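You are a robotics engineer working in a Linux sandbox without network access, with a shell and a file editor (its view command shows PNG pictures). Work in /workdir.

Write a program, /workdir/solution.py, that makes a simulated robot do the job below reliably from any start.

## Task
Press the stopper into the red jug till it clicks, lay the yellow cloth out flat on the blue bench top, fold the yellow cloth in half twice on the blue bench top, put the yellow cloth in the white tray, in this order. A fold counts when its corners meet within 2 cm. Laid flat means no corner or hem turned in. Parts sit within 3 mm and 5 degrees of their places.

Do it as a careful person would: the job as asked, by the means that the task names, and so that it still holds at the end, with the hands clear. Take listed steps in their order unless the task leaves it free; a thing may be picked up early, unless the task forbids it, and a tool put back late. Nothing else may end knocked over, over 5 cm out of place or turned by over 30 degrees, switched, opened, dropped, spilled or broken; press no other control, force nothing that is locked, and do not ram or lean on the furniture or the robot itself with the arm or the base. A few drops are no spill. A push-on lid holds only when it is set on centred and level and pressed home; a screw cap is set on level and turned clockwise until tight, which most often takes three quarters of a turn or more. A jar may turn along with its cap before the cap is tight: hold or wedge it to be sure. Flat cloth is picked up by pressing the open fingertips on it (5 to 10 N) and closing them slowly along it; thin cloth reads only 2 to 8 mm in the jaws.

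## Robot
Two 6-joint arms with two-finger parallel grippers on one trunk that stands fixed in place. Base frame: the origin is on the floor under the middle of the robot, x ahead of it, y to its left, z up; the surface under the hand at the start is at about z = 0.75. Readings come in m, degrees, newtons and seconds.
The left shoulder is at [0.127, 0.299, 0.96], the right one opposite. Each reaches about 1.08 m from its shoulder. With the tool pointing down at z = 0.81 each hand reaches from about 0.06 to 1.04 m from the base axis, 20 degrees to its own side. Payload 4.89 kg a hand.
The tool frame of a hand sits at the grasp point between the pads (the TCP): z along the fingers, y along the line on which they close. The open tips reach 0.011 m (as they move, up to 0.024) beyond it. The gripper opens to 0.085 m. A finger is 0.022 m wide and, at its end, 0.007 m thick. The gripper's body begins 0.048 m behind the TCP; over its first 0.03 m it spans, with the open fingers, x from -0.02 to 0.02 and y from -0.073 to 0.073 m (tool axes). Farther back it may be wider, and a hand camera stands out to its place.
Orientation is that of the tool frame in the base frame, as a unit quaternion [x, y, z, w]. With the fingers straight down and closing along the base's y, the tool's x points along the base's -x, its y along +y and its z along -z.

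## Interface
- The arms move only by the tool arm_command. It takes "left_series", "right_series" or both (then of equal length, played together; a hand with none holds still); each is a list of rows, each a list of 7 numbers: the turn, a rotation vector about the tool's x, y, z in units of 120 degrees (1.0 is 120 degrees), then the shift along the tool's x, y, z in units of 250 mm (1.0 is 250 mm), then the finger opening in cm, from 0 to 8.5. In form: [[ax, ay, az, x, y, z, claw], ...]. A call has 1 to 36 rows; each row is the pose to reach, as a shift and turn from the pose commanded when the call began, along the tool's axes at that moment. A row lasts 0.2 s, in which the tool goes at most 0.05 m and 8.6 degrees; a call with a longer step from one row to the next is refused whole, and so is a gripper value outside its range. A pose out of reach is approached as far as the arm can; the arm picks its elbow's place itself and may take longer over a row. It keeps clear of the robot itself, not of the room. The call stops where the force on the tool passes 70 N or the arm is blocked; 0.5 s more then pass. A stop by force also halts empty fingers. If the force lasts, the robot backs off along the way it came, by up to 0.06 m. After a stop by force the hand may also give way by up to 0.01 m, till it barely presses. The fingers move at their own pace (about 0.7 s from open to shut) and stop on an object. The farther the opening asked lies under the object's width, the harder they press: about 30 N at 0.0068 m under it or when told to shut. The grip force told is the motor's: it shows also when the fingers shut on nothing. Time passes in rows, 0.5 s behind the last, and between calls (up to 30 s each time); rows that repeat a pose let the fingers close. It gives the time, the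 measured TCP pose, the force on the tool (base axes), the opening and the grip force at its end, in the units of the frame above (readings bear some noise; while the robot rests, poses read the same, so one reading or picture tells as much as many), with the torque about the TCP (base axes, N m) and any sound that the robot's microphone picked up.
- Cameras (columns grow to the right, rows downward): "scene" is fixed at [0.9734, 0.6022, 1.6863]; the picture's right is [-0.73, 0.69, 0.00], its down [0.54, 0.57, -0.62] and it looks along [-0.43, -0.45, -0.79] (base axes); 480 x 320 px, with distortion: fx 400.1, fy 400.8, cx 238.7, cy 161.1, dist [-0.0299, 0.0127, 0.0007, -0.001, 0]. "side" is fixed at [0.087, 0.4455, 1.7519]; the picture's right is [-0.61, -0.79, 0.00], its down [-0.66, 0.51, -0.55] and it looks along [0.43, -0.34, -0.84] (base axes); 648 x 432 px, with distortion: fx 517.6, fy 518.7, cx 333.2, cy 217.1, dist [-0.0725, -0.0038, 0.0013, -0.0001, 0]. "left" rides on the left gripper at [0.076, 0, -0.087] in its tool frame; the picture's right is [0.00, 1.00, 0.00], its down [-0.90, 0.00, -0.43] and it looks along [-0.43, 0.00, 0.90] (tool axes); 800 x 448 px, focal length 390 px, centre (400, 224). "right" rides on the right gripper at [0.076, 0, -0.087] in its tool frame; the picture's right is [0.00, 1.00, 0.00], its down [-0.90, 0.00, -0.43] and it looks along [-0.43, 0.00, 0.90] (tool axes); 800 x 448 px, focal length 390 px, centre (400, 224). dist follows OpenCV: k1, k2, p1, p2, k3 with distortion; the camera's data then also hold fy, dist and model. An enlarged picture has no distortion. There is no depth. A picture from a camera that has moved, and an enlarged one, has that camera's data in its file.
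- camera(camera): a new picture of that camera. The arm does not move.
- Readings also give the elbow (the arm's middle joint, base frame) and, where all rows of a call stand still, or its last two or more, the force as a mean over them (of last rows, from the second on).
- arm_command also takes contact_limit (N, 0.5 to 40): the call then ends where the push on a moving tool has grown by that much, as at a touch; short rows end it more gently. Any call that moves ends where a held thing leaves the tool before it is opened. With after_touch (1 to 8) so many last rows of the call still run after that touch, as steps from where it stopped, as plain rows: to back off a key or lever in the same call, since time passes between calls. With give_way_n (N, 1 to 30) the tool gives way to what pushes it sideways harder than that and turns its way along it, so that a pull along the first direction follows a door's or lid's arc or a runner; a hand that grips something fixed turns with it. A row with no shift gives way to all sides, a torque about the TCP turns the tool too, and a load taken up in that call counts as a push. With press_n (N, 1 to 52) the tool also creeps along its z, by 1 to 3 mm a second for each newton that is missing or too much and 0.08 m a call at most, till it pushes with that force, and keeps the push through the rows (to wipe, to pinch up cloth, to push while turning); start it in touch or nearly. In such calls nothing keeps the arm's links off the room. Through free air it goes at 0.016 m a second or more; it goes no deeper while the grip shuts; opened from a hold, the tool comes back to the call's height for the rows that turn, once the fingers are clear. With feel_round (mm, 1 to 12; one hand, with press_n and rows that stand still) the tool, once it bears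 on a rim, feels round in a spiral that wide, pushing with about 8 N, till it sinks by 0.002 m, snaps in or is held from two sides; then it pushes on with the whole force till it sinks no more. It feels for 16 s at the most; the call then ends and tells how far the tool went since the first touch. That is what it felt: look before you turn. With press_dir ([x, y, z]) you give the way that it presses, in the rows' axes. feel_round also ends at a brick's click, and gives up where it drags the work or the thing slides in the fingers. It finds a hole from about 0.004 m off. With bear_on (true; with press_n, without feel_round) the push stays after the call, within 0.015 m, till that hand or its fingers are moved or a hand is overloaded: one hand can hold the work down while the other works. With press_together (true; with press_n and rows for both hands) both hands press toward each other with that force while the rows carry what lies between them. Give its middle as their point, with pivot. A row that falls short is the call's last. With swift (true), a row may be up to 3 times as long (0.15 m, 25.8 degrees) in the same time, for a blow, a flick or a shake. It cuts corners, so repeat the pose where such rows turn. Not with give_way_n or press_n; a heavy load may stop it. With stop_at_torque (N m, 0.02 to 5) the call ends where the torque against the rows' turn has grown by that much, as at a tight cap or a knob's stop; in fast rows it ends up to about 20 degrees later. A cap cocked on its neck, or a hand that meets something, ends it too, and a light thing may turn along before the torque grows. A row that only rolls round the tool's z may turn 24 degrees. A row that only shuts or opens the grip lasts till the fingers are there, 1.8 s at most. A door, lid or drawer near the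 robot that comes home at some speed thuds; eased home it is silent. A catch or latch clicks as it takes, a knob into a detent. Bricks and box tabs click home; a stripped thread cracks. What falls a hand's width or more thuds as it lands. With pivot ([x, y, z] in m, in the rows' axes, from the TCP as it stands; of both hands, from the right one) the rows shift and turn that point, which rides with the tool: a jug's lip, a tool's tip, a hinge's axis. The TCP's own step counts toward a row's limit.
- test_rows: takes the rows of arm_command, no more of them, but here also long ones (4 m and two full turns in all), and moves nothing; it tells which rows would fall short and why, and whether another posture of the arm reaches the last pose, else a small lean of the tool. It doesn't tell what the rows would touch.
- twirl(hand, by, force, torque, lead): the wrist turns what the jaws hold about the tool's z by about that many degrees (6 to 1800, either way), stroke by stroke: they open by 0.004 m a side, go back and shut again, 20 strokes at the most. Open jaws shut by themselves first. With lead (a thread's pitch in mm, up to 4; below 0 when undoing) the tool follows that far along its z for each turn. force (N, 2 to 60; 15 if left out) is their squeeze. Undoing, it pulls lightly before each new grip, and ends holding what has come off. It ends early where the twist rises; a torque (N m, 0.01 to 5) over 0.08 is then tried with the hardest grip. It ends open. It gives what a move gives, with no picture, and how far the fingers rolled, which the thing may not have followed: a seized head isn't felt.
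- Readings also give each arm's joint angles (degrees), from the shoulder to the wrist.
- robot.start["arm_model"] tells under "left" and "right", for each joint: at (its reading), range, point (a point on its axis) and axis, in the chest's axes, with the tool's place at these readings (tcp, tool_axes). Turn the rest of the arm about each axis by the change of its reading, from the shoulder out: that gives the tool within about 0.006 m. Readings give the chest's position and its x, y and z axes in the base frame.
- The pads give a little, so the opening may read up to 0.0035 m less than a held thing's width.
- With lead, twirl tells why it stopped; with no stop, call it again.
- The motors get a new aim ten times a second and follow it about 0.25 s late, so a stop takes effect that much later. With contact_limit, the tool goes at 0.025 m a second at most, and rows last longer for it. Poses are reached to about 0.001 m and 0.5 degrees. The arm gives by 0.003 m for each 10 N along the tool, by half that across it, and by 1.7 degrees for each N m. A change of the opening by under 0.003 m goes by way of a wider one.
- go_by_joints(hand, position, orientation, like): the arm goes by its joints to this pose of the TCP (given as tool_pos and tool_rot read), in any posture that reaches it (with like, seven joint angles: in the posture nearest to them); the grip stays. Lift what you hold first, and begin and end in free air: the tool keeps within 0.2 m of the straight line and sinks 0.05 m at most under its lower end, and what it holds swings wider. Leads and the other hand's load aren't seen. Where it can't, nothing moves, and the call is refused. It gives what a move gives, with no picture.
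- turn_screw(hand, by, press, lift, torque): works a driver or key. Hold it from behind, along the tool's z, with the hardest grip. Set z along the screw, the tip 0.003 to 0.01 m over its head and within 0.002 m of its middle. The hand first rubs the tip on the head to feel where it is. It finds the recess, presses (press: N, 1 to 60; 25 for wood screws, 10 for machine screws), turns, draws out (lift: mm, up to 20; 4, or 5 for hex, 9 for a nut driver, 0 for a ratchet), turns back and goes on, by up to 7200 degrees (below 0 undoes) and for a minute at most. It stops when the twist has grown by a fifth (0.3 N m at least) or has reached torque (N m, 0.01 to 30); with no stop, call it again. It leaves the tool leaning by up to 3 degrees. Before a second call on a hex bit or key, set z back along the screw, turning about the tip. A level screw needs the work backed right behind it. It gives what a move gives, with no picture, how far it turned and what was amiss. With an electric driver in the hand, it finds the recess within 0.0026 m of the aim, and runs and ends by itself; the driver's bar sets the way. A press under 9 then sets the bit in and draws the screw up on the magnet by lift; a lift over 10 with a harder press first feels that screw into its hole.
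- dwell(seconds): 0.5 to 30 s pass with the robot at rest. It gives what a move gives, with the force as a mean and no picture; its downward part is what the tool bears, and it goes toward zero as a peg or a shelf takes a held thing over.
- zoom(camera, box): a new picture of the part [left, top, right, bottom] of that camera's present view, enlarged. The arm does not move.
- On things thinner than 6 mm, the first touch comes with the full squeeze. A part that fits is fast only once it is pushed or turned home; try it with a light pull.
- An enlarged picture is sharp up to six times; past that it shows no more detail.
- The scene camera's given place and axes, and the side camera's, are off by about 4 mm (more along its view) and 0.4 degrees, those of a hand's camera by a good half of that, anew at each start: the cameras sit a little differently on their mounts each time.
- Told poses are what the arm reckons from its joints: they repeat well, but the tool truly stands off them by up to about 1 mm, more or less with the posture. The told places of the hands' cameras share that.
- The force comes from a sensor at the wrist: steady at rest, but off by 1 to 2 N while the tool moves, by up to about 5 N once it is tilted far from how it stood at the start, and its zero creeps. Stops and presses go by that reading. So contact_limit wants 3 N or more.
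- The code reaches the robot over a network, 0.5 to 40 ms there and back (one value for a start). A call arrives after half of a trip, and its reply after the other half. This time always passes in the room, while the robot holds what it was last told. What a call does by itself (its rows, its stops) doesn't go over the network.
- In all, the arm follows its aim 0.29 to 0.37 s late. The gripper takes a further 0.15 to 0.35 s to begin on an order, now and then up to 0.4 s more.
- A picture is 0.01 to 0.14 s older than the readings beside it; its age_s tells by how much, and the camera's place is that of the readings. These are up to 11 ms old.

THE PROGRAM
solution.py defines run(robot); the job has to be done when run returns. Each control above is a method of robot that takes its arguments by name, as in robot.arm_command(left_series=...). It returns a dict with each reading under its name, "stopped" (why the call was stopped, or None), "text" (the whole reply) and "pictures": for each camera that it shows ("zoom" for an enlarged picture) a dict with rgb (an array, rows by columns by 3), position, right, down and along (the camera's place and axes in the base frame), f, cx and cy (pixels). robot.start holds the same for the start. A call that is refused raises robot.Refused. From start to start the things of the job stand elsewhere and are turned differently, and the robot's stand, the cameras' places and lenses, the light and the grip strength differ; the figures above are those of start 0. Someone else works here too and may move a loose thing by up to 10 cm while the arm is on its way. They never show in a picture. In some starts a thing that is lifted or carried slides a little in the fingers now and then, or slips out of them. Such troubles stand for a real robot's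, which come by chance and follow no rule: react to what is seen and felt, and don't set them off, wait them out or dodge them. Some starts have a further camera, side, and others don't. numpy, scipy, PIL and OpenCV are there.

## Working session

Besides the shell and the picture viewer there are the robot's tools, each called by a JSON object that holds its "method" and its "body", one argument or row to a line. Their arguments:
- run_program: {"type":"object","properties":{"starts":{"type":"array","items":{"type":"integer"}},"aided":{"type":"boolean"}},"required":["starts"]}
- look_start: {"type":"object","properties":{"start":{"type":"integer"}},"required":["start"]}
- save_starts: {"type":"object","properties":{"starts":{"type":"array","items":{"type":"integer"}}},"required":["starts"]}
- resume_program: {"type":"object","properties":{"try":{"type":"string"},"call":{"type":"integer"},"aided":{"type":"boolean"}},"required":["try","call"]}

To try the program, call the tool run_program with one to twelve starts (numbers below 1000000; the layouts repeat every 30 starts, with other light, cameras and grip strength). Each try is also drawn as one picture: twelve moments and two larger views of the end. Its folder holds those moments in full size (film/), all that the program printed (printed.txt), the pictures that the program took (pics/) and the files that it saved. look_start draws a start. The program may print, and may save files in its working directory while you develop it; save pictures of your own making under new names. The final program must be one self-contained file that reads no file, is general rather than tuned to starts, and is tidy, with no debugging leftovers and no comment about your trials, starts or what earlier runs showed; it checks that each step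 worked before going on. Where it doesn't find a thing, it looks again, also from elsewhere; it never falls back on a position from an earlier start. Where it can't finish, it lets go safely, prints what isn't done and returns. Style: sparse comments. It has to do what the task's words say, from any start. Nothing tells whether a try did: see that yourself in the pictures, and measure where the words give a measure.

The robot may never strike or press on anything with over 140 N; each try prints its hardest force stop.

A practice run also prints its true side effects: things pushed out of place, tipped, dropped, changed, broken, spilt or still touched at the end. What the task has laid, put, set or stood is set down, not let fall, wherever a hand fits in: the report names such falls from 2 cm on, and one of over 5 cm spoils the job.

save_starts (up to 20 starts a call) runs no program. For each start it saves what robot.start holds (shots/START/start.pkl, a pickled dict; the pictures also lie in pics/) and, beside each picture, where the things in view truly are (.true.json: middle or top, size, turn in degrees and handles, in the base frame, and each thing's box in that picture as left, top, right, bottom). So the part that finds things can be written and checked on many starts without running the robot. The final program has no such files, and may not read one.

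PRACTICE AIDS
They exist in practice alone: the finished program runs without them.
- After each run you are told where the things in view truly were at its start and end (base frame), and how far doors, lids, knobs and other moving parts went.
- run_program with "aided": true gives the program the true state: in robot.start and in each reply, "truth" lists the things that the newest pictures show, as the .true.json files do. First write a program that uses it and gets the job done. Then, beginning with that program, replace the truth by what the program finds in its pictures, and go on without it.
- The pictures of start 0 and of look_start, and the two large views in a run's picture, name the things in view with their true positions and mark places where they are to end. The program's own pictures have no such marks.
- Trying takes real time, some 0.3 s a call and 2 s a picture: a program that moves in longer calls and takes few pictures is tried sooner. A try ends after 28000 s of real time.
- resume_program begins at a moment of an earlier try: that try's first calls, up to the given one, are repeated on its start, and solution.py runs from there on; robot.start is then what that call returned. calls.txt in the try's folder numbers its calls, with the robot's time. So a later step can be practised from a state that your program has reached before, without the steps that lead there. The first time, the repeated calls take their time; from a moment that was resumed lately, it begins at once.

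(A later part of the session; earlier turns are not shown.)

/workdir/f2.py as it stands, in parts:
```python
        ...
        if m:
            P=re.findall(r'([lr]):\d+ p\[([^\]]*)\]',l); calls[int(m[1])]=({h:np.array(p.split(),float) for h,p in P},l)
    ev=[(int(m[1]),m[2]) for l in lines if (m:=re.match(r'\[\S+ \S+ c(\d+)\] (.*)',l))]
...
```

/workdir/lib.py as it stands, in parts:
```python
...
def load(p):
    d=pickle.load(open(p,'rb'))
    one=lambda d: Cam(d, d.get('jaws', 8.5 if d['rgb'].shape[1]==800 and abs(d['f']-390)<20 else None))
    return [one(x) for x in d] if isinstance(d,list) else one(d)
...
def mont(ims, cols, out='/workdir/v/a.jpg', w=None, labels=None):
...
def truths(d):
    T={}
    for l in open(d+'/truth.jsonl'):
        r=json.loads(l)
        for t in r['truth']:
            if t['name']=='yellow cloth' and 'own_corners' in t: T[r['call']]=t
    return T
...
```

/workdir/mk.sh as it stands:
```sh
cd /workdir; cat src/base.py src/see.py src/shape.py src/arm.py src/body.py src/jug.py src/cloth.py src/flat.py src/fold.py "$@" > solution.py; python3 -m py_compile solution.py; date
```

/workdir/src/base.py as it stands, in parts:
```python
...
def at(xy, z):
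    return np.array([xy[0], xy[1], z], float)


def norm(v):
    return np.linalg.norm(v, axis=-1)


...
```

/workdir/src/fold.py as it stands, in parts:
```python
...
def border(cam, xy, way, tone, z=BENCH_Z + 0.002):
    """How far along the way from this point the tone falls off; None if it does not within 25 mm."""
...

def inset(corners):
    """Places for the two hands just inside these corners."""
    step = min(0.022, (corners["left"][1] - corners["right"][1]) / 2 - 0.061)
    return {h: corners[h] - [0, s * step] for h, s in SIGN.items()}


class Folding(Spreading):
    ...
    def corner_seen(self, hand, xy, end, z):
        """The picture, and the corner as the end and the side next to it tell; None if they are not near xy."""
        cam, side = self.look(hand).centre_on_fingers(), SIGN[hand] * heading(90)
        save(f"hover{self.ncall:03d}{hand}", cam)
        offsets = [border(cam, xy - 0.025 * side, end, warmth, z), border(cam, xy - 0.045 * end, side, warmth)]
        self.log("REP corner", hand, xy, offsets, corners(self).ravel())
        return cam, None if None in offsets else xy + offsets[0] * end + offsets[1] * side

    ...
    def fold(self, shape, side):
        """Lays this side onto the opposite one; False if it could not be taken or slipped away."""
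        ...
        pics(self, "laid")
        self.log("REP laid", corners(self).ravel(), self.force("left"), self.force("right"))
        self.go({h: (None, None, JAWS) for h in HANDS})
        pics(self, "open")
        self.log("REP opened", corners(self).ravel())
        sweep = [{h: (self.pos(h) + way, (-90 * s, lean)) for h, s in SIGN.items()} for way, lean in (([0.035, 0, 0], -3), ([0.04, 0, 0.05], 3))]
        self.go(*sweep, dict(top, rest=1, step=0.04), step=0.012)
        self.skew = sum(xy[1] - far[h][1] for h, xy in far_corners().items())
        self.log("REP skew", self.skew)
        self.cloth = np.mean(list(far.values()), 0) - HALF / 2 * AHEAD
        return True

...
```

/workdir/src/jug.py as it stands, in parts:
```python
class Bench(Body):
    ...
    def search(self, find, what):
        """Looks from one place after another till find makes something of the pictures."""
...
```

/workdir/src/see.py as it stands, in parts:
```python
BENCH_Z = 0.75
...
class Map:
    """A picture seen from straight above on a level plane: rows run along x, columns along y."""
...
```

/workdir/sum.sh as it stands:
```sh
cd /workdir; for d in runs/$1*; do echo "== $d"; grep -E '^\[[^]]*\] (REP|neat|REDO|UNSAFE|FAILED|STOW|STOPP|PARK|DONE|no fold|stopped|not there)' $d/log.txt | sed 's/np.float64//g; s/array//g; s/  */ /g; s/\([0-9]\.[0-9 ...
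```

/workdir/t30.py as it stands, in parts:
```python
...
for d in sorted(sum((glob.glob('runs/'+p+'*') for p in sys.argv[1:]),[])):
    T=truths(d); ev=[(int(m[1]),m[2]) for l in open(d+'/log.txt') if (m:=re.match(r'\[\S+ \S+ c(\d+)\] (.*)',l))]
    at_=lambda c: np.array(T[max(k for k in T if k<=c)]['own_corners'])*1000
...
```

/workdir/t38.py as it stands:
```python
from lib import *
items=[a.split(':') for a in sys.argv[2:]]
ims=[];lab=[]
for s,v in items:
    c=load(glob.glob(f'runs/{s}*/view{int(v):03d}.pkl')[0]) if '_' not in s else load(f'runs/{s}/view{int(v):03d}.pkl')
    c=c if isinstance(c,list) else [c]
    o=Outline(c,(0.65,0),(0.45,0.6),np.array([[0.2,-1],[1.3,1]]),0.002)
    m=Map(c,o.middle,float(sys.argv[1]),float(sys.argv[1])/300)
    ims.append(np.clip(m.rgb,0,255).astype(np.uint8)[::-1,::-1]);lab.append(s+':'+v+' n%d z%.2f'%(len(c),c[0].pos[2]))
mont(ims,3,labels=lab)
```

```bash
cd /workdir && sed -n 140,260p src/cloth.py; cat src/flat.py
```

```text
            def both(xy, z, pitch):
                return {h: (at(xy + along * (s * width / 2 + shift), z), (final[h], pitch)) for h, s in SIGN.items()}

            last = 150 * max(end[0] - 0.84, 0)
            return [both(hang, top, pitch), both(end - 0.015 * way, TOUCH_Z + max(height, 0.025), last),
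                    dict(both(end, TOUCH_Z + height, last), step=0.012)]

        return rise, lay, width

    def can_drape(self, grips, rise, legs):
        shut = {h: (None, None, 0.0) for h in grips}
        leave = {h: (legs[-1][h][0] + [0.01, 0, 0.07], None, JAWS) for h in grips}
        return self.route(self.hover(grips), self.lower(grips) + [shut] + rise + legs + [leave])

    def tension(self):
        return (self.force("right") - self.force("left")) @ unit(self.pos("left") - self.pos("right")) / 2

    def stretch(self, widest=0.43):
        """Draws the hands apart till the cloth is taut; how far apart they then are."""
        line = self.pos("left") - self.pos("right")
        extra = unit(line) * (widest - norm(line)) / 2
        legs = {h: (self.pos(h) + s * extra,) for h, s in SIGN.items()}
        if len(self.holding(HANDS)) == 2 and self.tension() < 2 and norm(line) < widest and self.safe(self.plan([legs])):
            self.go(legs, step=0.005, contact_limit=3)
        self.log("taut", norm(self.pos("left") - self.pos("right")))
        return norm(self.pos("left") - self.pos("right"))

    def rub(self, strokes, jaws, press=4):
        """Presses the fingertips on the cloth and slides them through these strokes, each a list of {hand: (xy, yaw)}."""
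        def pose(step, lift):
            return {h: (at(xy, lift[h] + touch_z(jaws[h])), yaw, jaws[h]) for h, (xy, yaw) in step.items()}

        first, last = strokes[0][0], strokes[-1][-1]
        level = {z: dict.fromkeys(first, z) for z in (0, 0.004, 0.05)}
        sketch = [pose(step, level[0]) for stroke in strokes for step in stroke[::3] + stroke[-1:]]
        legs = self.route(pose(first, level[0.05]), sketch + [pose(last, level[0.05])])
        if legs is None:
            return False
        self.go(*legs)
        self.go(pose(first, level[0.004]), step=0.012)
        self.go({"rows": 4, **{h: () for h in first}}, press_n=press)
        for stroke in strokes:
            for i in range(0, len(stroke), 30):
                lift = {h: self.pos(h)[2] - touch_z(jaws[h]) for h in first}
                self.play(self.plan([pose(step, lift) for step in stroke[i:i + 30]]), press_n=press)
            self.log("rubbed", self.now["stopped"])
        self.go({h: (self.pos(h) + 0.05 * UP,) for h in first}, step=0.02)
        return True

    def slide(self, stations, radius, jaws=6.0):
        """Slides the cloth under both hands. A station is the point between them and the bearing from right to left."""
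        strokes = []
        for (c0, a0), (c1, a1) in zip(stations, stations[1:]):
            n = int(np.ceil(max(abs(a1 - a0) / 4, norm(c1 - c0) / 0.012, 1)))
            path = [(c0 + (c1 - c0) * t, a0 + (a1 - a0) * t) for t in np.linspace(0, 1, n + 1)]
            strokes.append([{h: (c + s * radius * heading(a), a - 90 - 90 * s) for h, s in SIGN.items()} for c, a in path])
        return self.rub(strokes, dict.fromkeys(HANDS, jaws))


class Spreading(ClothHands):
    """Gets the cloth flat: hangs it from its corners till it is roughly open, then tidies it on the bench."""

    def __init__(self, robot):
        super().__init__(robot)
        self.chance = np.random.default_rng(0)
        self.hints, self.trailing = [], None

    def trail(self, shape):
        """Lifts the cloth by one tip and draws it out along the bench."""
        rated = {i: -0.3 for i in np.flatnonzero(shape.angle(0.03) < 178)[::15]}
        rated.update({i: shape.cornerness(i) for i in shape.tips()})
        order = sorted(rated, key=lambda i: rated[i] + self.chance.uniform(0, 0.2), reverse=True)
        for i, hand in ((i, h) for i in order for h in HANDS):
            inward, side = shape.inward(i), SIGN[hand]
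            grip = dict(edge=shape.points[i], xy=shape.points[i] + 0.033 * inward, yaw=self.best_yaw(hand, inward))
            end = self.within_reach(hand, at(self.site + [-0.02, -0.13 * side], TOUCH_Z + 0.06), 0)
            start = self.within_reach(hand, at(end[:2] + [0, 0.45 if hand == "left" else -0.3], 1.19), 0)
            legs = [{hand: (self.within_reach(hand, at(grip["xy"], 1.1), grip["yaw"]),)}, {hand: (start, 0)},
                    {hand: (at(end, TOUCH_Z + 0.006),), "step": 0.03}]
            other = HANDS[hand == "left"]
            way = self.route({other: self.aside(other), **self.hover({hand: grip})}, self.lower({hand: grip}) + legs)
            if way:
                break
        else:
            return False
        self.log("trail", hand, grip["xy"], rated[i])
        self.go(*way)
        if not self.pinch({hand: grip}):
            return False
        self.carry(*legs)
        self.release([hand])
        self.hints, self.trailing, self.cloth = [(end[:2], rated[i])], np.array([0.0, side]), self.site
        return True

    def pairs(self, shape, doubt):
        """Pairs of outline points, the likeliest neighbouring corners first."""
        tips = shape.tips()
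        rated = {i: -0.1 for i in np.flatnonzero(shape.angle(0.03) < 178)[::12] if not shape.cut[i]}
        rated.update({i: shape.cornerness(i) for i in tips})
        if len(tips):
            for xy, sure in self.hints:
                i = min(tips, key=lambda i: norm(shape.points[i] - xy))
                if norm(shape.points[i] - xy) < 0.06:
                    rated[i] = 0.7 * max(rated[i], sure)
            if self.trailing is not None:
                i = max(tips, key=lambda i: shape.points[i] @ self.trailing)
                rated[i] = max(rated[i], 0.7)
        pairs = []
        luck = {i: self.chance.uniform(0, doubt) for i in rated}
        for i, j in ((i, j) for i in rated for j in rated if i < j):
            d = norm(shape.points[i] - shape.points[j])
            fresh = 0 if self.trailing is None else ((shape.points[i] + shape.points[j]) / 2 - shape.middle) @ self.trailing
            if 0.15 < d < 0.48:
                fit = 4 * max(SIDE - 0.02 - d, 0) + min(30 * max(d - SIDE - 0.02, 0), 1.5)
                pairs.append((rated[i] + rated[j] + rated[i] * rated[j] - fit + luck[i] + luck[j]
                              + fresh * (8 if shape.area > 0.7 * SIDE ** 2 else 2), i, j))
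        return [(i, j, rated[i], rated[j]) if shape.points[i, 1] > shape.points[j, 1] else (j, i, rated[j], rated[i])
                for _, i, j in sorted(pairs, reverse=True)]

    def spread(self, shape, doubt):
        """Hangs the cloth from two corners and lays it down so that the held hem is not turned over."""
        for i, j, *sure in self.pairs(shape, doubt)[:30]:
            line = unit(shape.points[i] - shape.points[j])
            grips = {"left": shape.grip(i, -line), "right": shape.grip(j, line)}
            turn = wrap(90 - bearing(grips["left"]["xy"] - grips["right"]["xy"]))
            lies = 0
            for h, g in grips.items():
                g["twist"] = wrap(-turn - bearing(g["axis"]), 180) * (1 if "hem" in g else 0.5)
                g["yaw"] = self.best_yaw(h, g["axis"], turn + g["twist"])
                lies += turned(g["axis"], turn)[0] * (2 if "hem" in g else 1)
            way = -AHEAD if lies > 0 else AHEAD
            rise, lay, width = self.drape(grips, self.site + 0.025 * way, heading(90), way, SIDE - CELL)
            if self.can_drape(grips, rise, lay(width)):
                break
        else:
            return False
        self.log("spread", way, shape.points[i], shape.points[j], np.round(sure, 2), ["hem" in g for g in grips.values()])
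        if not self.pinch(grips):
            return False
        self.carry(*rise[:-1], dict(rise[-1], rest=3))
        taut = self.stretch() - 0.008
        legs = lay(taut, max(0, self.tray_side + 0.08 + taut / 2 - self.site[1]))
        self.carry(*(legs if self.safe(self.plan(legs)) else lay(width)), step=0.03)
        self.hints = [(self.pos(h)[:2] + 0.03 * way, c) for h, c in zip(HANDS, sure)]
        self.trailing, self.cloth = -way, self.site
        self.log("laid", [(self.gap(h), self.now[h + "_gripper_force"]) for h in grips])
        self.release(HANDS)
        return True

    def smooth(self, shape, way, length=0.065):
        """Presses on the two corners that lie this way and slides the cloth along, which draws out what is tucked under behind."""
        side = max(shape.sides(), key=lambda s: s.out @ way)
        along = turned(side.out, 90) * np.sign(side.out[0])
        middle = side.middle - 0.045 * side.out
        radius = min(shape.reach(middle, along), shape.reach(middle, -along)) - 0.03
        self.log("smooth", side.out, radius)
        return radius > 0.07 and self.slide([(middle, bearing(along)), (middle + length * side.out, bearing(along))], radius)

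    def swivel(self, shape, turn):
        """Turns the cloth on the bench and brings it just clear of the front edge."""
        middle = shape.quad().mean(0)
        goal = np.array([max(self.edge + 0.035 - turned(shape.points - middle, turn)[:, 0].min(), 0.6), self.site[1]])
        self.log("swivel", turn)
        for line in 90 - turn / 2 + np.array([0, 15, -15]):
            radius = min(shape.reach(middle, heading(line)), shape.reach(middle, -heading(line)), 0.18) - 0.035
            if radius > 0.07 and self.slide([(middle, line), (goal, line + turn)], radius):
                self.cloth = goal
                return True
        return False

    def comb(self, shape, side, over=0.1):
        """Slides this side out over the bench's front edge and back, so that what is tucked in there falls open."""
        along = turned(side.out, -90)
        middle, line = side.middle - (over + 0.05) * side.out, bearing(along)
        middle = middle + along * (shape.reach(middle, along) - shape.reach(middle, -along)) / 2
        radius = min(shape.reach(middle, along) - 0.035, 0.13)
        hidden = SIDE - min(s.length for s in shape.sides() if abs(s.out @ side.out) < 0.5)
        ready = np.array([self.edge + over + 0.09, self.site[1]])
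        back = ready + np.clip(hidden, 0.02, 0.08) * AHEAD
        self.log("comb", side.out, radius)
        if radius > 0.07 and self.slide([(middle, line), (ready, 90), (ready - 0.14 * AHEAD, 90), (back, 90)], radius):
            self.cloth = back
            return True
        return False

    def widen(self, shape, k):
        """Presses near both ends of the short side k and draws the hands apart, which pulls out a ridge."""
        side, opposite = shape.sides()[k], shape.sides()[k - 2]
        middle = side.middle - side.out * (0.15 if opposite.length < side.length + 0.008 else 0.07)
        for line in sorted(bearing(side.out) + np.array([90, -90]), key=lambda a: abs(wrap(a - 90))):
            line = 90 + wrap(line - 90)
            ends = {h: middle + s * heading(line) * (shape.reach(middle, s * heading(line)) - 0.025) for h, s in SIGN.items()}
            stroke = [{h: (ends[h] + s * d * heading(line), line - 90 - 90 * s) for h, s in SIGN.items()}
                      for d in np.linspace(0, (SIDE - side.length) / 2, 5)]
            if self.rub([stroke], dict.fromkeys(HANDS, WIDE), 3):
                self.log("widen", line, side.length)
                return True
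        return False

    def iron(self, shape, corner):
        """Presses the fingertips by a cupped corner and opens them along its diagonal."""
        inward, tip = unit(shape.middle - corner), shape.nearest(corner)
        xy = tip + inward * max(norm(tip - corner) + 0.015, 0.035)
        for hand in HANDS[::1 if corner[1] > shape.middle[1] else -1]:
            other, touch = HANDS[hand == "left"], {hand: (at(xy, touch_z(1.0) + 0.004),), "step": 0.012}
            way = self.route({hand: (at(xy, TOUCH_Z + 0.05), self.best_yaw(hand, inward), 1.0), other: self.aside(other)},
                             [touch, {hand: (None, None, 5.5)}])
            if way:
                self.log("iron", corner)
                self.go(*way, touch)
                self.go({"rows": 4, hand: ()}, {"rows": 4, "ease": True, hand: (None, None, 5.5)}, press_n=4)
                self.move(hand, self.pos(hand) + 0.05 * UP, step=0.02)
                return True
        return False

    def tidy(self, shape):
        """Works on one flaw after another; the cloth's outline once it is flat, else None."""
        wound, target, tried = 0.0, None, []

        def times(work, way):
            return sum(w == work and abs(wrap(bearing(way) - wound - d)) < 40 for w, d in tried)

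        def note(work, way):
            tried.append((work, bearing(way) - wound))

        if self.trailing is not None and self.trailing[0] and self.smooth(shape, self.trailing):
            shape = self.see_cloth()
        self.hints, self.trailing = [], None
        for _ in range(20):
            if shape.area < 0.6 * SIDE ** 2:
                return None
            sides = shape.sides()
            flaws = [max(s.ragged + 0.005, shape.tucked(s) + 0.003, s.missing, sides[k - 3].missing, SIDE - 0.05 - sides[k - 1].length)
                     for k, s in enumerate(sides)]
            rough = [k for k in range(4) if flaws[k] > 0.016 and times("comb", sides[k].out) < 2]
            cupped = [s.start for k, s in enumerate(sides) if times("iron", s.start - shape.middle) < 1
                      and shape.sharpness(s.start) < 0.45 and s.missing < 0.03
                      and (s.missing < 0.016 or times("comb", s.out) + times("comb", sides[k - 1].out))]
            short = [k for k, s in enumerate(sides) if s.length < SIDE - 0.014 and not times("widen", s.out)]
            self.log("flat?", *(f"{bearing(s.out):.0f}:{s.length * 1000:.0f} r{s.ragged * 1000:.0f} t{shape.tucked(s) * 1000:.0f} |m{s.missing * 1000:.0f} q{shape.sharpness(s.start):.1f}|" for s in sides))
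            if target is None and rough and all(norm(shape.nearest(c) - c) < 0.016 for c in cupped):
                k = max(rough, key=lambda k: flaws[k] * 0.3 ** times("comb", sides[k].out) * (1 - 0.1 * sides[k].out[0]))
                target = bearing(sides[k].out) - wound
            if target is not None:
                side = max(sides, key=lambda s: s.out @ heading(target + wound))
                turn = wrap(180 - bearing(side.out))
                if abs(turn) <= 40:
                    note("comb", side.out)
                    wound, target = wound + turn * self.comb(shape, side), None
                elif self.swivel(shape, np.clip(turn, -90, 90)):
                    wound += np.clip(turn, -90, 90)
                else:
                    return None
            elif not inside(shape.points, self.bench, 0.008).all():
                self.swivel(shape, 0)
            elif cupped:
                if self.iron(shape, cupped[0]):
                    note("iron", cupped[0] - shape.middle)
                else:
                    wound += 90 * self.swivel(shape, 90)
            elif short:
                k = min(short, key=lambda k: sides[k].length)
                if self.widen(shape, k):
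                    note("widen", sides[k].out)
                else:
                    wound += 90 * self.swivel(shape, 90)
            else:
                return shape if shape.whole and max(flaws) <= 0.016 and min(s.length for s in sides) > SIDE - 0.022 else None
            shape = self.see_cloth()
        return None

    def lay_flat(self, tries=25):
        best, doubt = 0, 0.1
        for _ in range(tries):
            try:
                shape = self.see_cloth()
                if shape.area > 0.68 * SIDE ** 2:
                    shape = self.tidy(shape)
                    if shape:
                        return shape
                    shape, best = self.see_cloth(), 0
                doubt = 0.1 if shape.area > best + 0.05 * SIDE ** 2 else min(doubt + 0.2, 0.9)
                best = max(0.95 * best, shape.area)
                heaped = shape.area < 0.4 * SIDE ** 2 and (self.trailing is None or doubt > 0.6 and self.trailing[0])
                if heaped and self.trail(shape) or self.spread(shape, doubt):
                    continue
                self.log("no spread")
                if shape.area < 0.5 * SIDE ** 2 and doubt > 0.4:
                    self.trail(self.see_cloth())
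            except Unsafe:
                self.log("UNSAFE", self.why)
                self.let_go()
        raise Failed("the cloth could not be laid flat")

    def let_go(self):
        """Lowers what the hands hold onto the bench and draws them back."""
        hands = [h for h in self.holding(HANDS) if self.claw[h] < 1]
        if hands:
            self.play(self.plan([{h: (at(self.pos(h), TOUCH_Z + 0.02), self.attitude(h)[0]) for h in hands}], 0.03), contact_limit=10)
        self.play(self.plan([{h: (None, None, max(self.claw[h], JAWS)) for h in HANDS},
                             {h: (at(self.pos(h), max(self.pos(h)[2], TOUCH_Z + 0.08)),) for h in HANDS}], 0.03))
```

```bash
cd /workdir && python3 t38.py 0.19 095_start61:153 095_start61:174 095_start61:196 095_start100:206 095_start84:321 095_start65:199 2>&1 | tail -3; ls runs/095_start61/*.pkl | grep view | tail -5;  ls runs/095_start100/*.pkl | grep view | head -20 | tail -8; ls runs/095_start84/*.pkl | grep view | tail -3; ls runs/095_start65/*.pkl | grep view | tail -3; grep tray runs/095_start61/log.txt | tail -3 | cut -c1-300
```

```text
    d=pickle.load(open(p,'rb'))
                  ~~~~^^^^^^^^
FileNotFoundError: [Errno 2] No such file or directory: 'runs/095_start61/view196.pkl'
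runs/095_start61/view119.pkl
runs/095_start61/view146.pkl
runs/095_start61/view153.pkl
runs/095_start61/view174.pkl
runs/095_start61/view194.pkl
runs/095_start100/view186.pkl
runs/095_start100/view206.pkl
runs/095_start100/view210.pkl
runs/095_start100/view221.pkl
runs/095_start100/view232.pkl
runs/095_start100/view245.pkl
runs/095_start100/view247.pkl
runs/095_start100/view260.pkl
runs/095_start84/view278.pkl
runs/095_start84/view299.pkl
runs/095_start84/view319.pkl
runs/095_start65/view156.pkl
runs/095_start65/view177.pkl
runs/095_start65/view197.pkl
[321.3 633s c176] tray (array([ 0.546, -0.291]), array([0.118, 0.118]), 0.0, np.True_) (array([ 0.546, -0.29 ]), array([0.118, 0.119]), 0.0, np.True_)
[356.1 770s c190] REP in tray 0.0029 [0.4 0.4 0.6] [ 0.621 -0.237  0.755  0.622 -0.216  0.755  0.613 -0.215  0.757  0.619 -0.228  0.755]
[364.6 792s c196] tray (array([ 0.547, -0.291]), array([0.119, 0.118]), 0.0, np.True_) (array([ 0.546, -0.291]), array([0.118, 0.118]), 0.0, np.True_)
```

```bash
cd /workdir && python3 t38.py 0.15 095_start61:153 095_start61:174 095_start61:194 095_start100:206 095_start84:319 095_start65:197 2>&1 | tail -3
```

```text
(no output)
```

View /workdir/v/a.jpg

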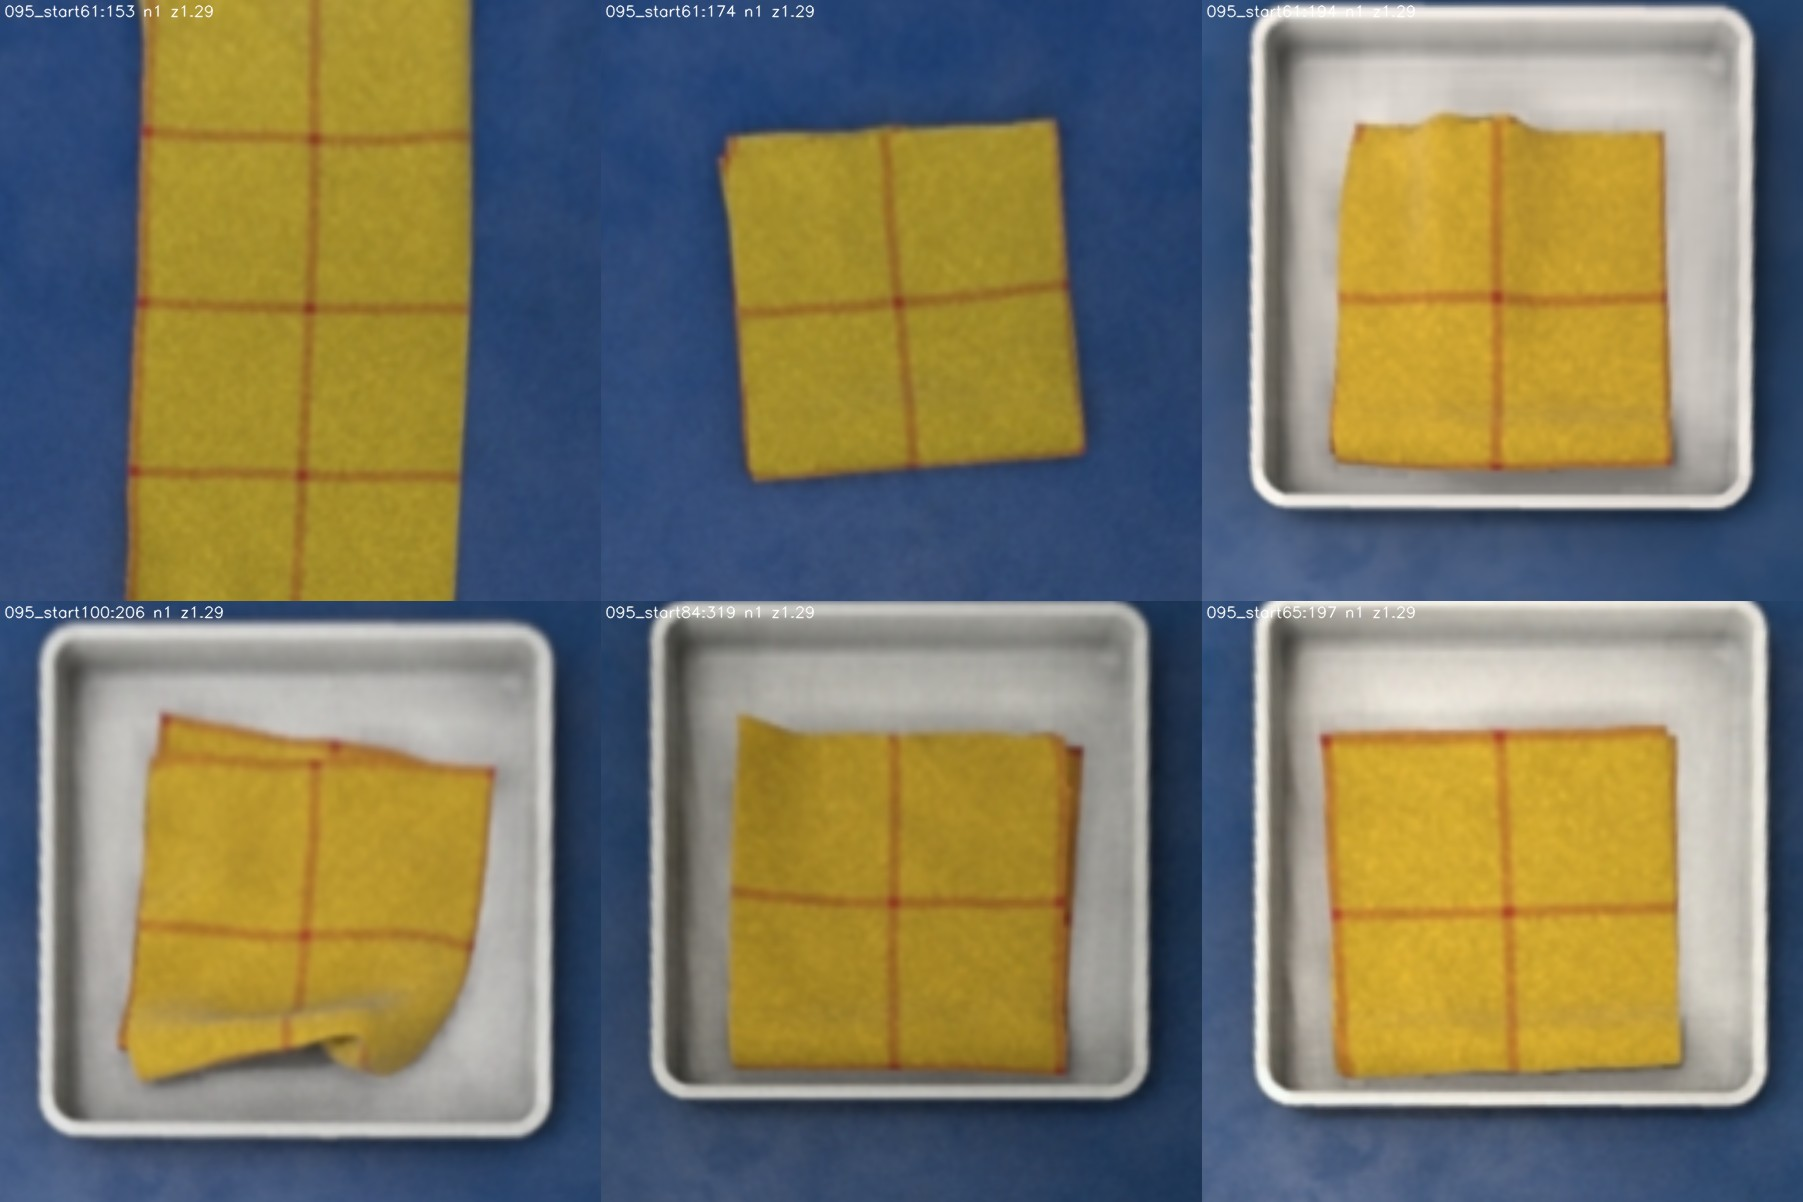

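```bash
cd /workdir && cat > t39.py <<'E'
from lib import *
import re
ims=[];lab=[]
for d in sorted(glob.glob('runs/'+sys.argv[1]+'*')):
    L=open(d+'/log.txt').read().replace('np.float64','').splitlines()
    for i,l in enumerate(L):
        if 'REP skew' in l:
            for m in [x for x in L[max(i-8,0):i] if 'REP corner' in x][-2:]:
                c=int(re.search(r' c(\d+)\]',m).group(1)); h=m.split('REP corner ')[1].split()[0]
                xy=np.array([float(x) for x in re.search(r'\[([^\]]*)\]',m.split('REP corner ')[1]).group(1).split()])
                cam=load(f'{d}/hover{c:03d}{h}.pkl')
                T=truths(d); k=max(k for k in T if k<=c); C=np.array(T[k]['own_corners'])
                M=Map(cam,xy,0.05,0.0003,BENCH_Z+0.002)
                im=np.ascontiguousarray(np.clip(M.rgb,0,255).astype(np.uint8)[::-1,::-1])
                near=C[norm(C[:,:2]-xy)<0.06]
                sp=max([norm(a-b) for a in near for b in near],default=0)
                ims.append(im);lab.append(f'{d[9:]} {c} {h[0]} n{len(near)} {sp*1000:.0f}')
mont(ims,6,labels=lab,w=300)
E
python3 t39.py 095
```

```text
(no output)
```

View /workdir/v/a.jpg

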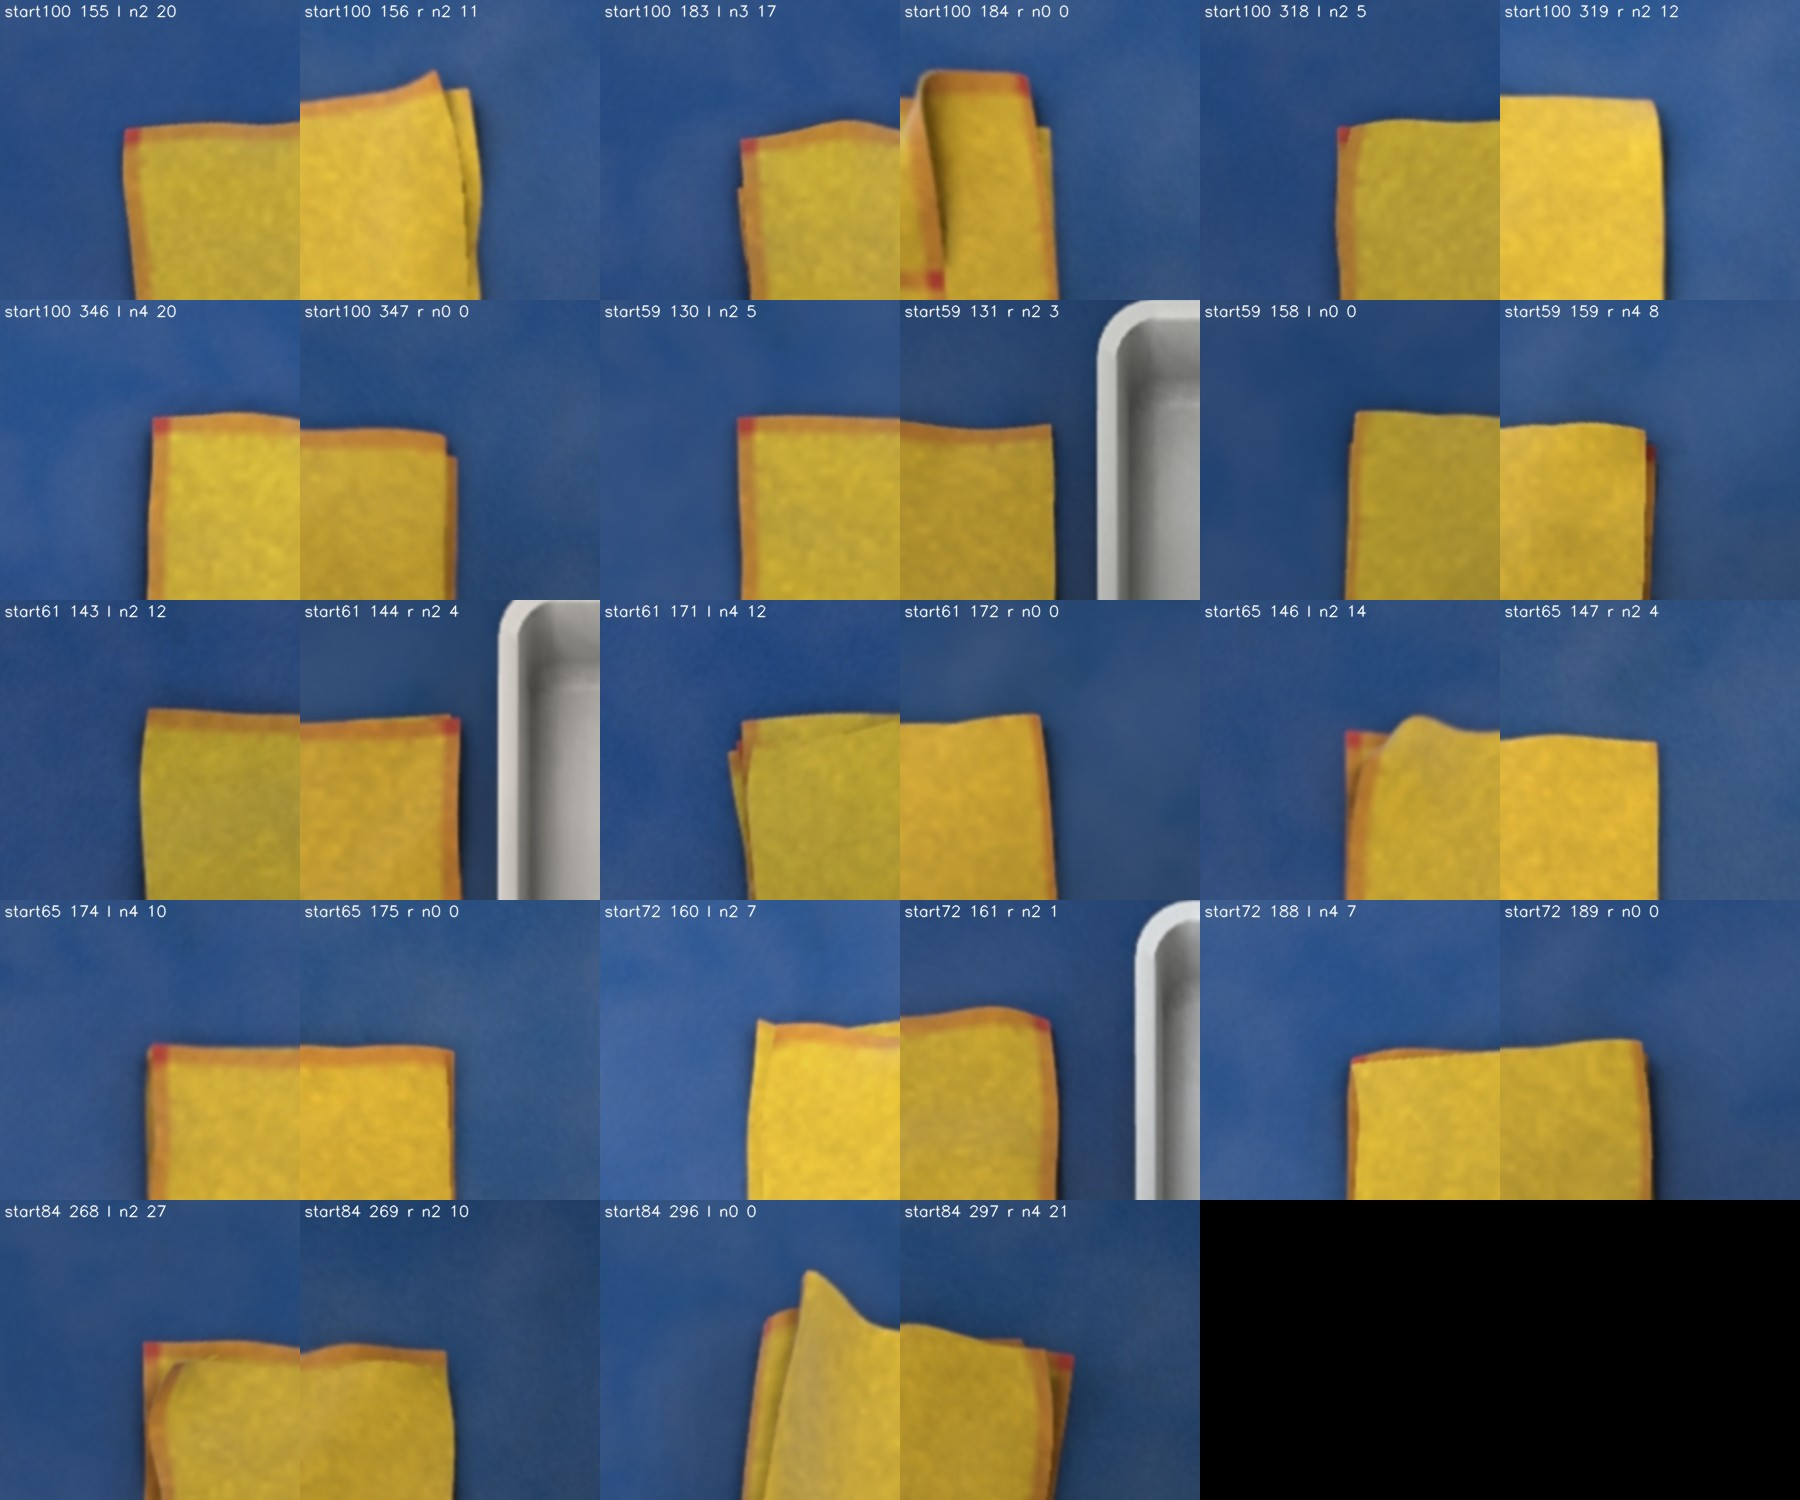

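```bash
cd /workdir && for d in runs/095* runs/091* runs/08[0-9]*; do if grep -q 'REP flat' $d/log.txt 2>/dev/null; then echo "== $d"; grep -E 'flat\?|widen|REP flat|iron|comb|swivel|smooth|spread \[' $d/log.txt | sed 's/np.float64//g; s/array//g; s/  */ /g; s/\([0-9]\.[0-9]\{3\}\)[0-9]*/\1/g; s/ [0-9]*s c/ c/' | grep -B1 -A1 -E 'widen|REP flat' | cut -c1-170; fi; done | head -120
```

```text
== runs/095_start100
[196.7 c113] flat? -179:333 r1 t0 |m1 q0.9| -90:328 r3 t4 |m5 q0.4| 2:322 r2 t7 |m2 q0.8| 88:321 r1 t0 |m5 q0.5|
[208.9 c118] widen 178.005 0.320
[219.4 c123] flat? -90:331 r7 t4 |m5 q0.4| 2:316 r6 t5 |m4 q0.8| 88:331 r3 t0 |m5 q0.5| -178:329 r3 t0 |m4 q1.0|
[229.1 c128] widen 91.667 0.316
[234.7 c132] flat? -92:323 r3 t2 |m3 q0.4| 1:330 r5 t8 |m3 q0.6| 88:319 r4 t0 |m8 q0.6| -179:327 r2 t0 |m2 q0.9|
[234.7 c132] REP flat [327. 321. 326. 328.] [1. 1. 2. 1.] 0.96
[442.1 c232] spread [1. 0.] [0.715 0.081] [ 0.657 -0.169] [0.5 0.7] [True, False]
--
[540.5 c276] flat? -177:333 r3 t3 |m3 q0.9| -83:330 r4 t3 |m10 q0.5| 4:325 r5 t0 |m8 q0.8| 95:324 r5 t0 |m2 q0.9|
[540.5 c276] REP flat [321. 325. 332. 320.] [1. 7. 3. 3.] 0.97
== runs/095_start59
[190.1 c101] flat? -158:329 r3 t0 |m2 q1.0| -69:330 r2 t3 |m4 q1.0| 21:327 r4 t0 |m1 q0.9| 111:338 r2 t0 |m4 q1.0|
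[190.1 c101] REP flat [332. 329. 330. 336.] [1. 5. 4. 1.] 1.0
== runs/095_start61
[222.3 c119] flat? -92:325 r3 t0 |m1 q1.0| -1:329 r2 t5 |m6 q0.8| 88:331 r3 t4 |m2 q0.3| 180:328 r4 t0 |m3 q0.9|
[222.3 c119] REP flat [333. 327. 326. 328.] [1. 1. 1. 1.] 0.97
== runs/095_start65
[222.8 c125] flat? -100:336 r2 t2 |m5 q1.0| -10:330 r2 t0 |m4 q0.6| 80:331 r2 t0 |m2 q0.8| 169:327 r6 t0 |m8 q0.9|
[222.8 c125] REP flat [331. 332. 331. 325.] [ 1. 1. 1. 12.] 0.98
== runs/095_start72
[253.7 c138] flat? -95:333 r3 t0 |m5 q0.6| -6:332 r3 t0 |m1 q0.8| 86:329 r2 t2 |m5 q0.8| 173:327 r2 t0 |m1 q0.7|
[253.7 c138] REP flat [331. 329. 330. 329.] [ 7. 1. 11. 1.] 0.99
== runs/095_start84
[443.2 c201] flat? -178:248 r2 t4 |m2 q0.7| -92:334 r3 t0 |m6 q0.6| 5:330 r2 t0 |m6 q0.6| 103:322 r7 t7 |m4 q0.1|
[453.4 c206] widen 91.550 0.248
[457.6 c208] flat? 180:259 r1 t9 |m14 q0.1| -90:320 r11 t0 |m2 q0.8| 2:352 r5 t0 |m1 q0.4| 107:321 r17 t3 |m28 q0.0|
--
[497.8 c224] flat? -103:327 r3 t4 |m10 q0.8| -15:318 r7 t0 |m1 q0.6| 75:327 r4 t0 |m1 q0.4| 165:326 r7 t2 |m11 q0.2|
[508.4 c229] widen 74.971 0.317
[514.4 c233] flat? -105:328 r1 t2 |m7 q0.7| -14:335 r6 t0 |m4 q0.4| 77:328 r2 t0 |m1 q0.5| 166:326 r6 t3 |m11 q0.1|
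--
[529.7 c240] flat? -105:332 r1 t3 |m7 q0.7| -14:334 r7 t0 |m5 q0.3| 77:329 r3 t0 |m1 q0.6| 166:324 r6 t2 |m9 q0.2|
[529.7 c240] REP flat [322. 327. 331. 333.] [1. 1. 5. 1.] 0.98
== runs/091_start67
[338.6 c171] flat? -97:333 r2 t2 |m5 q0.5| -7:331 r5 t0 |m1 q0.8| 84:331 r1 t0 |m3 q0.0| 172:329 r3 t2 |m3 q0.9|
[338.6 c171] REP flat [328. 329. 328. 335.] [1. 3. 1. 1.] 0.98
[522.4 c275] flat? 179:330 r3 t2 |m4 q0.9| -89:333 r2 t2 |m4 q0.6| 0:331 r5 t0 |m1 q0.7| 91:328 r2 t0 |m5 q0.0|
--
[534.9 c280] flat? 179:329 r3 t2 |m3 q0.8| -89:334 r2 t2 |m4 q0.8| -0:330 r5 t0 |m2 q0.8| 91:331 r1 t0 |m3 q0.0|
[534.9 c280] REP flat [328. 331. 327. 335.] [1. 3. 1. 1.] 0.98
== runs/091_start98
[647.2 c326] flat? -92:324 r4 t0 |m5 q0.8| -2:331 r2 t3 |m6 q0.6| 89:334 r3 t3 |m1 q0.8| -180:327 r7 t0 |m11 q0.5|
[647.2 c326] REP flat [320. 332. 329. 323.] [5. 1. 1. 1.] 0.97
[833.4 c430] flat? -92:326 r3 t0 |m4 q0.8| -2:329 r2 t4 |m6 q0.6| 88:332 r2 t3 |m3 q0.6| 179:330 r6 t0 |m9 q0.7|
[833.4 c430] REP flat [324. 330. 329. 323.] [5. 1. 1. 1.] 0.98
```

```bash
cd /workdir && cat > t40.py <<'E'
from lib import *
import re
src=open('src/fold.py').read(); exec(src[:src.index('def inset')])
for d in sorted(glob.glob('runs/09[45]*')):
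    L=open(d+'/log.txt').read().replace('np.float64','').splitlines()
    T=truths(d)
    for i,l in enumerate(L):
        if 'REP top' in l:
            for m in [x for x in L[i:i+8] if 'REP corner' in x][:2]:
                c=int(re.search(r' c(\d+)\]',m).group(1)); h=m.split('REP corner ')[1].split()[0]
                xy=np.array([float(x) for x in re.search(r'\[([^\]]*)\]',m.split('REP corner ')[1]).group(1).split()])
                cam=load(f'{d}/hover{c:03d}{h}.pkl')
                k=max(k for k in T if k<=c); C=np.array(T[k]['own_corners'])
                near=C[(norm(C[:,:2]-xy)<0.04)&(C[:,2]<0.8)]
                if not len(near): continue
                side=np.array([0,1.0 if h=='left' else -1]); end=np.array([1.0,0]); out=[]
                for a,b in ((0.025,0.045),(0.018,0.02)):
                    o=[border(cam,xy-a*side,end,warmth),border(cam,xy-b*end,side,warmth)]
                    out.append(xy+o[0]*end+o[1]*side)
                print(d[9:],c,h[0],[np.round((o-near[:,:2].mean(0))*1000*[1,side[1]]).tolist() for o in out],'true',np.round((near-at(near[:,:2].mean(0),.75))*1000*[1,side[1],1]).tolist())
E
python3 t40.py
```

```text
start51 14 l [[-1.0, -1.0], [-1.0, -1.0]] true [[0.0, 0.0, 1.0]]
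start51 15 r [[-5.0, 4.0], [-5.0, 4.0]] true [[0.0, -0.0, 1.0]]
start51 54 r [[0.0, 3.0], [0.0, 4.0]] true [[4.0, 2.0, 1.0], [-3.0, -3.0, 1.0]]
start100 145 l [[-0.0, 7.0], [-0.0, 4.0]] true [[0.0, 0.0, 1.0]]
start100 146 r [[9.0, -5.0], [9.0, -1.0]] true [[0.0, -0.0, 1.0]]
start100 178 l [[9.0, 1.0], [10.0, 1.0]] true [[-7.0, 3.0, 9.0], [7.0, -3.0, 5.0]]
start100 309 l [[-1.0, -1.0], [-1.0, 1.0]] true [[0.0, 0.0, 1.0]]
start100 310 r [[10.0, 8.0], [10.0, 5.0]] true [[0.0, -0.0, 7.0]]
start100 341 l [[10.0, 5.0], [10.0, 4.0]] true [[-5.0, -3.0, 1.0], [5.0, 3.0, 1.0]]
start59 121 l [[2.0, -1.0], [2.0, -1.0]] true [[0.0, 0.0, 5.0]]
start59 122 r [[-3.0, -3.0], [-3.0, -3.0]] true [[0.0, -0.0, 4.0]]
start59 154 r [[1.0, -2.0], [1.0, -1.0]] true [[1.0, 2.0, 2.0], [-2.0, -2.0, 1.0]]
start61 133 l [[1.0, -1.0], [1.0, -1.0]] true [[0.0, 0.0, 1.0]]
start61 134 r [[-2.0, 3.0], [-2.0, 1.0]] true [[0.0, -0.0, 1.0]]
start61 166 l [[1.0, -5.0], [1.0, -2.0]] true [[1.0, -2.0, 2.0], [-2.0, 2.0, 1.0]]
start65 138 l [[-4.0, -2.0], [-4.0, -1.0]] true [[0.0, 0.0, 1.0]]
start65 139 r [[3.0, 4.0], [2.0, 4.0]] true [[0.0, -0.0, 1.0]]
start65 169 l [[-0.0, 1.0], [-0.0, 1.0]] true [[-2.0, -1.0, 1.0], [1.0, 1.0, 1.0]]
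start72 151 l [[-3.0, 9.0], [-3.0, 7.0]] true [[0.0, 0.0, 12.0]]
start72 152 r [[-0.0, -3.0], [-1.0, -3.0]] true [[0.0, -0.0, 1.0]]
start72 183 l [[1.0, 4.0], [1.0, 3.0]] true [[1.0, 1.0, 1.0], [-0.0, -1.0, 1.0]]
start84 260 l [[-2.0, -1.0], [-2.0, 0.0]] true [[0.0, 0.0, 1.0]]
start84 261 r [[-5.0, 6.0], [-5.0, 5.0]] true [[0.0, -0.0, 1.0]]
start84 292 r [[-1.0, 10.0], [-1.0, 13.0]] true [[3.0, 10.0, 1.0], [-2.0, -9.0, 17.0]]
```

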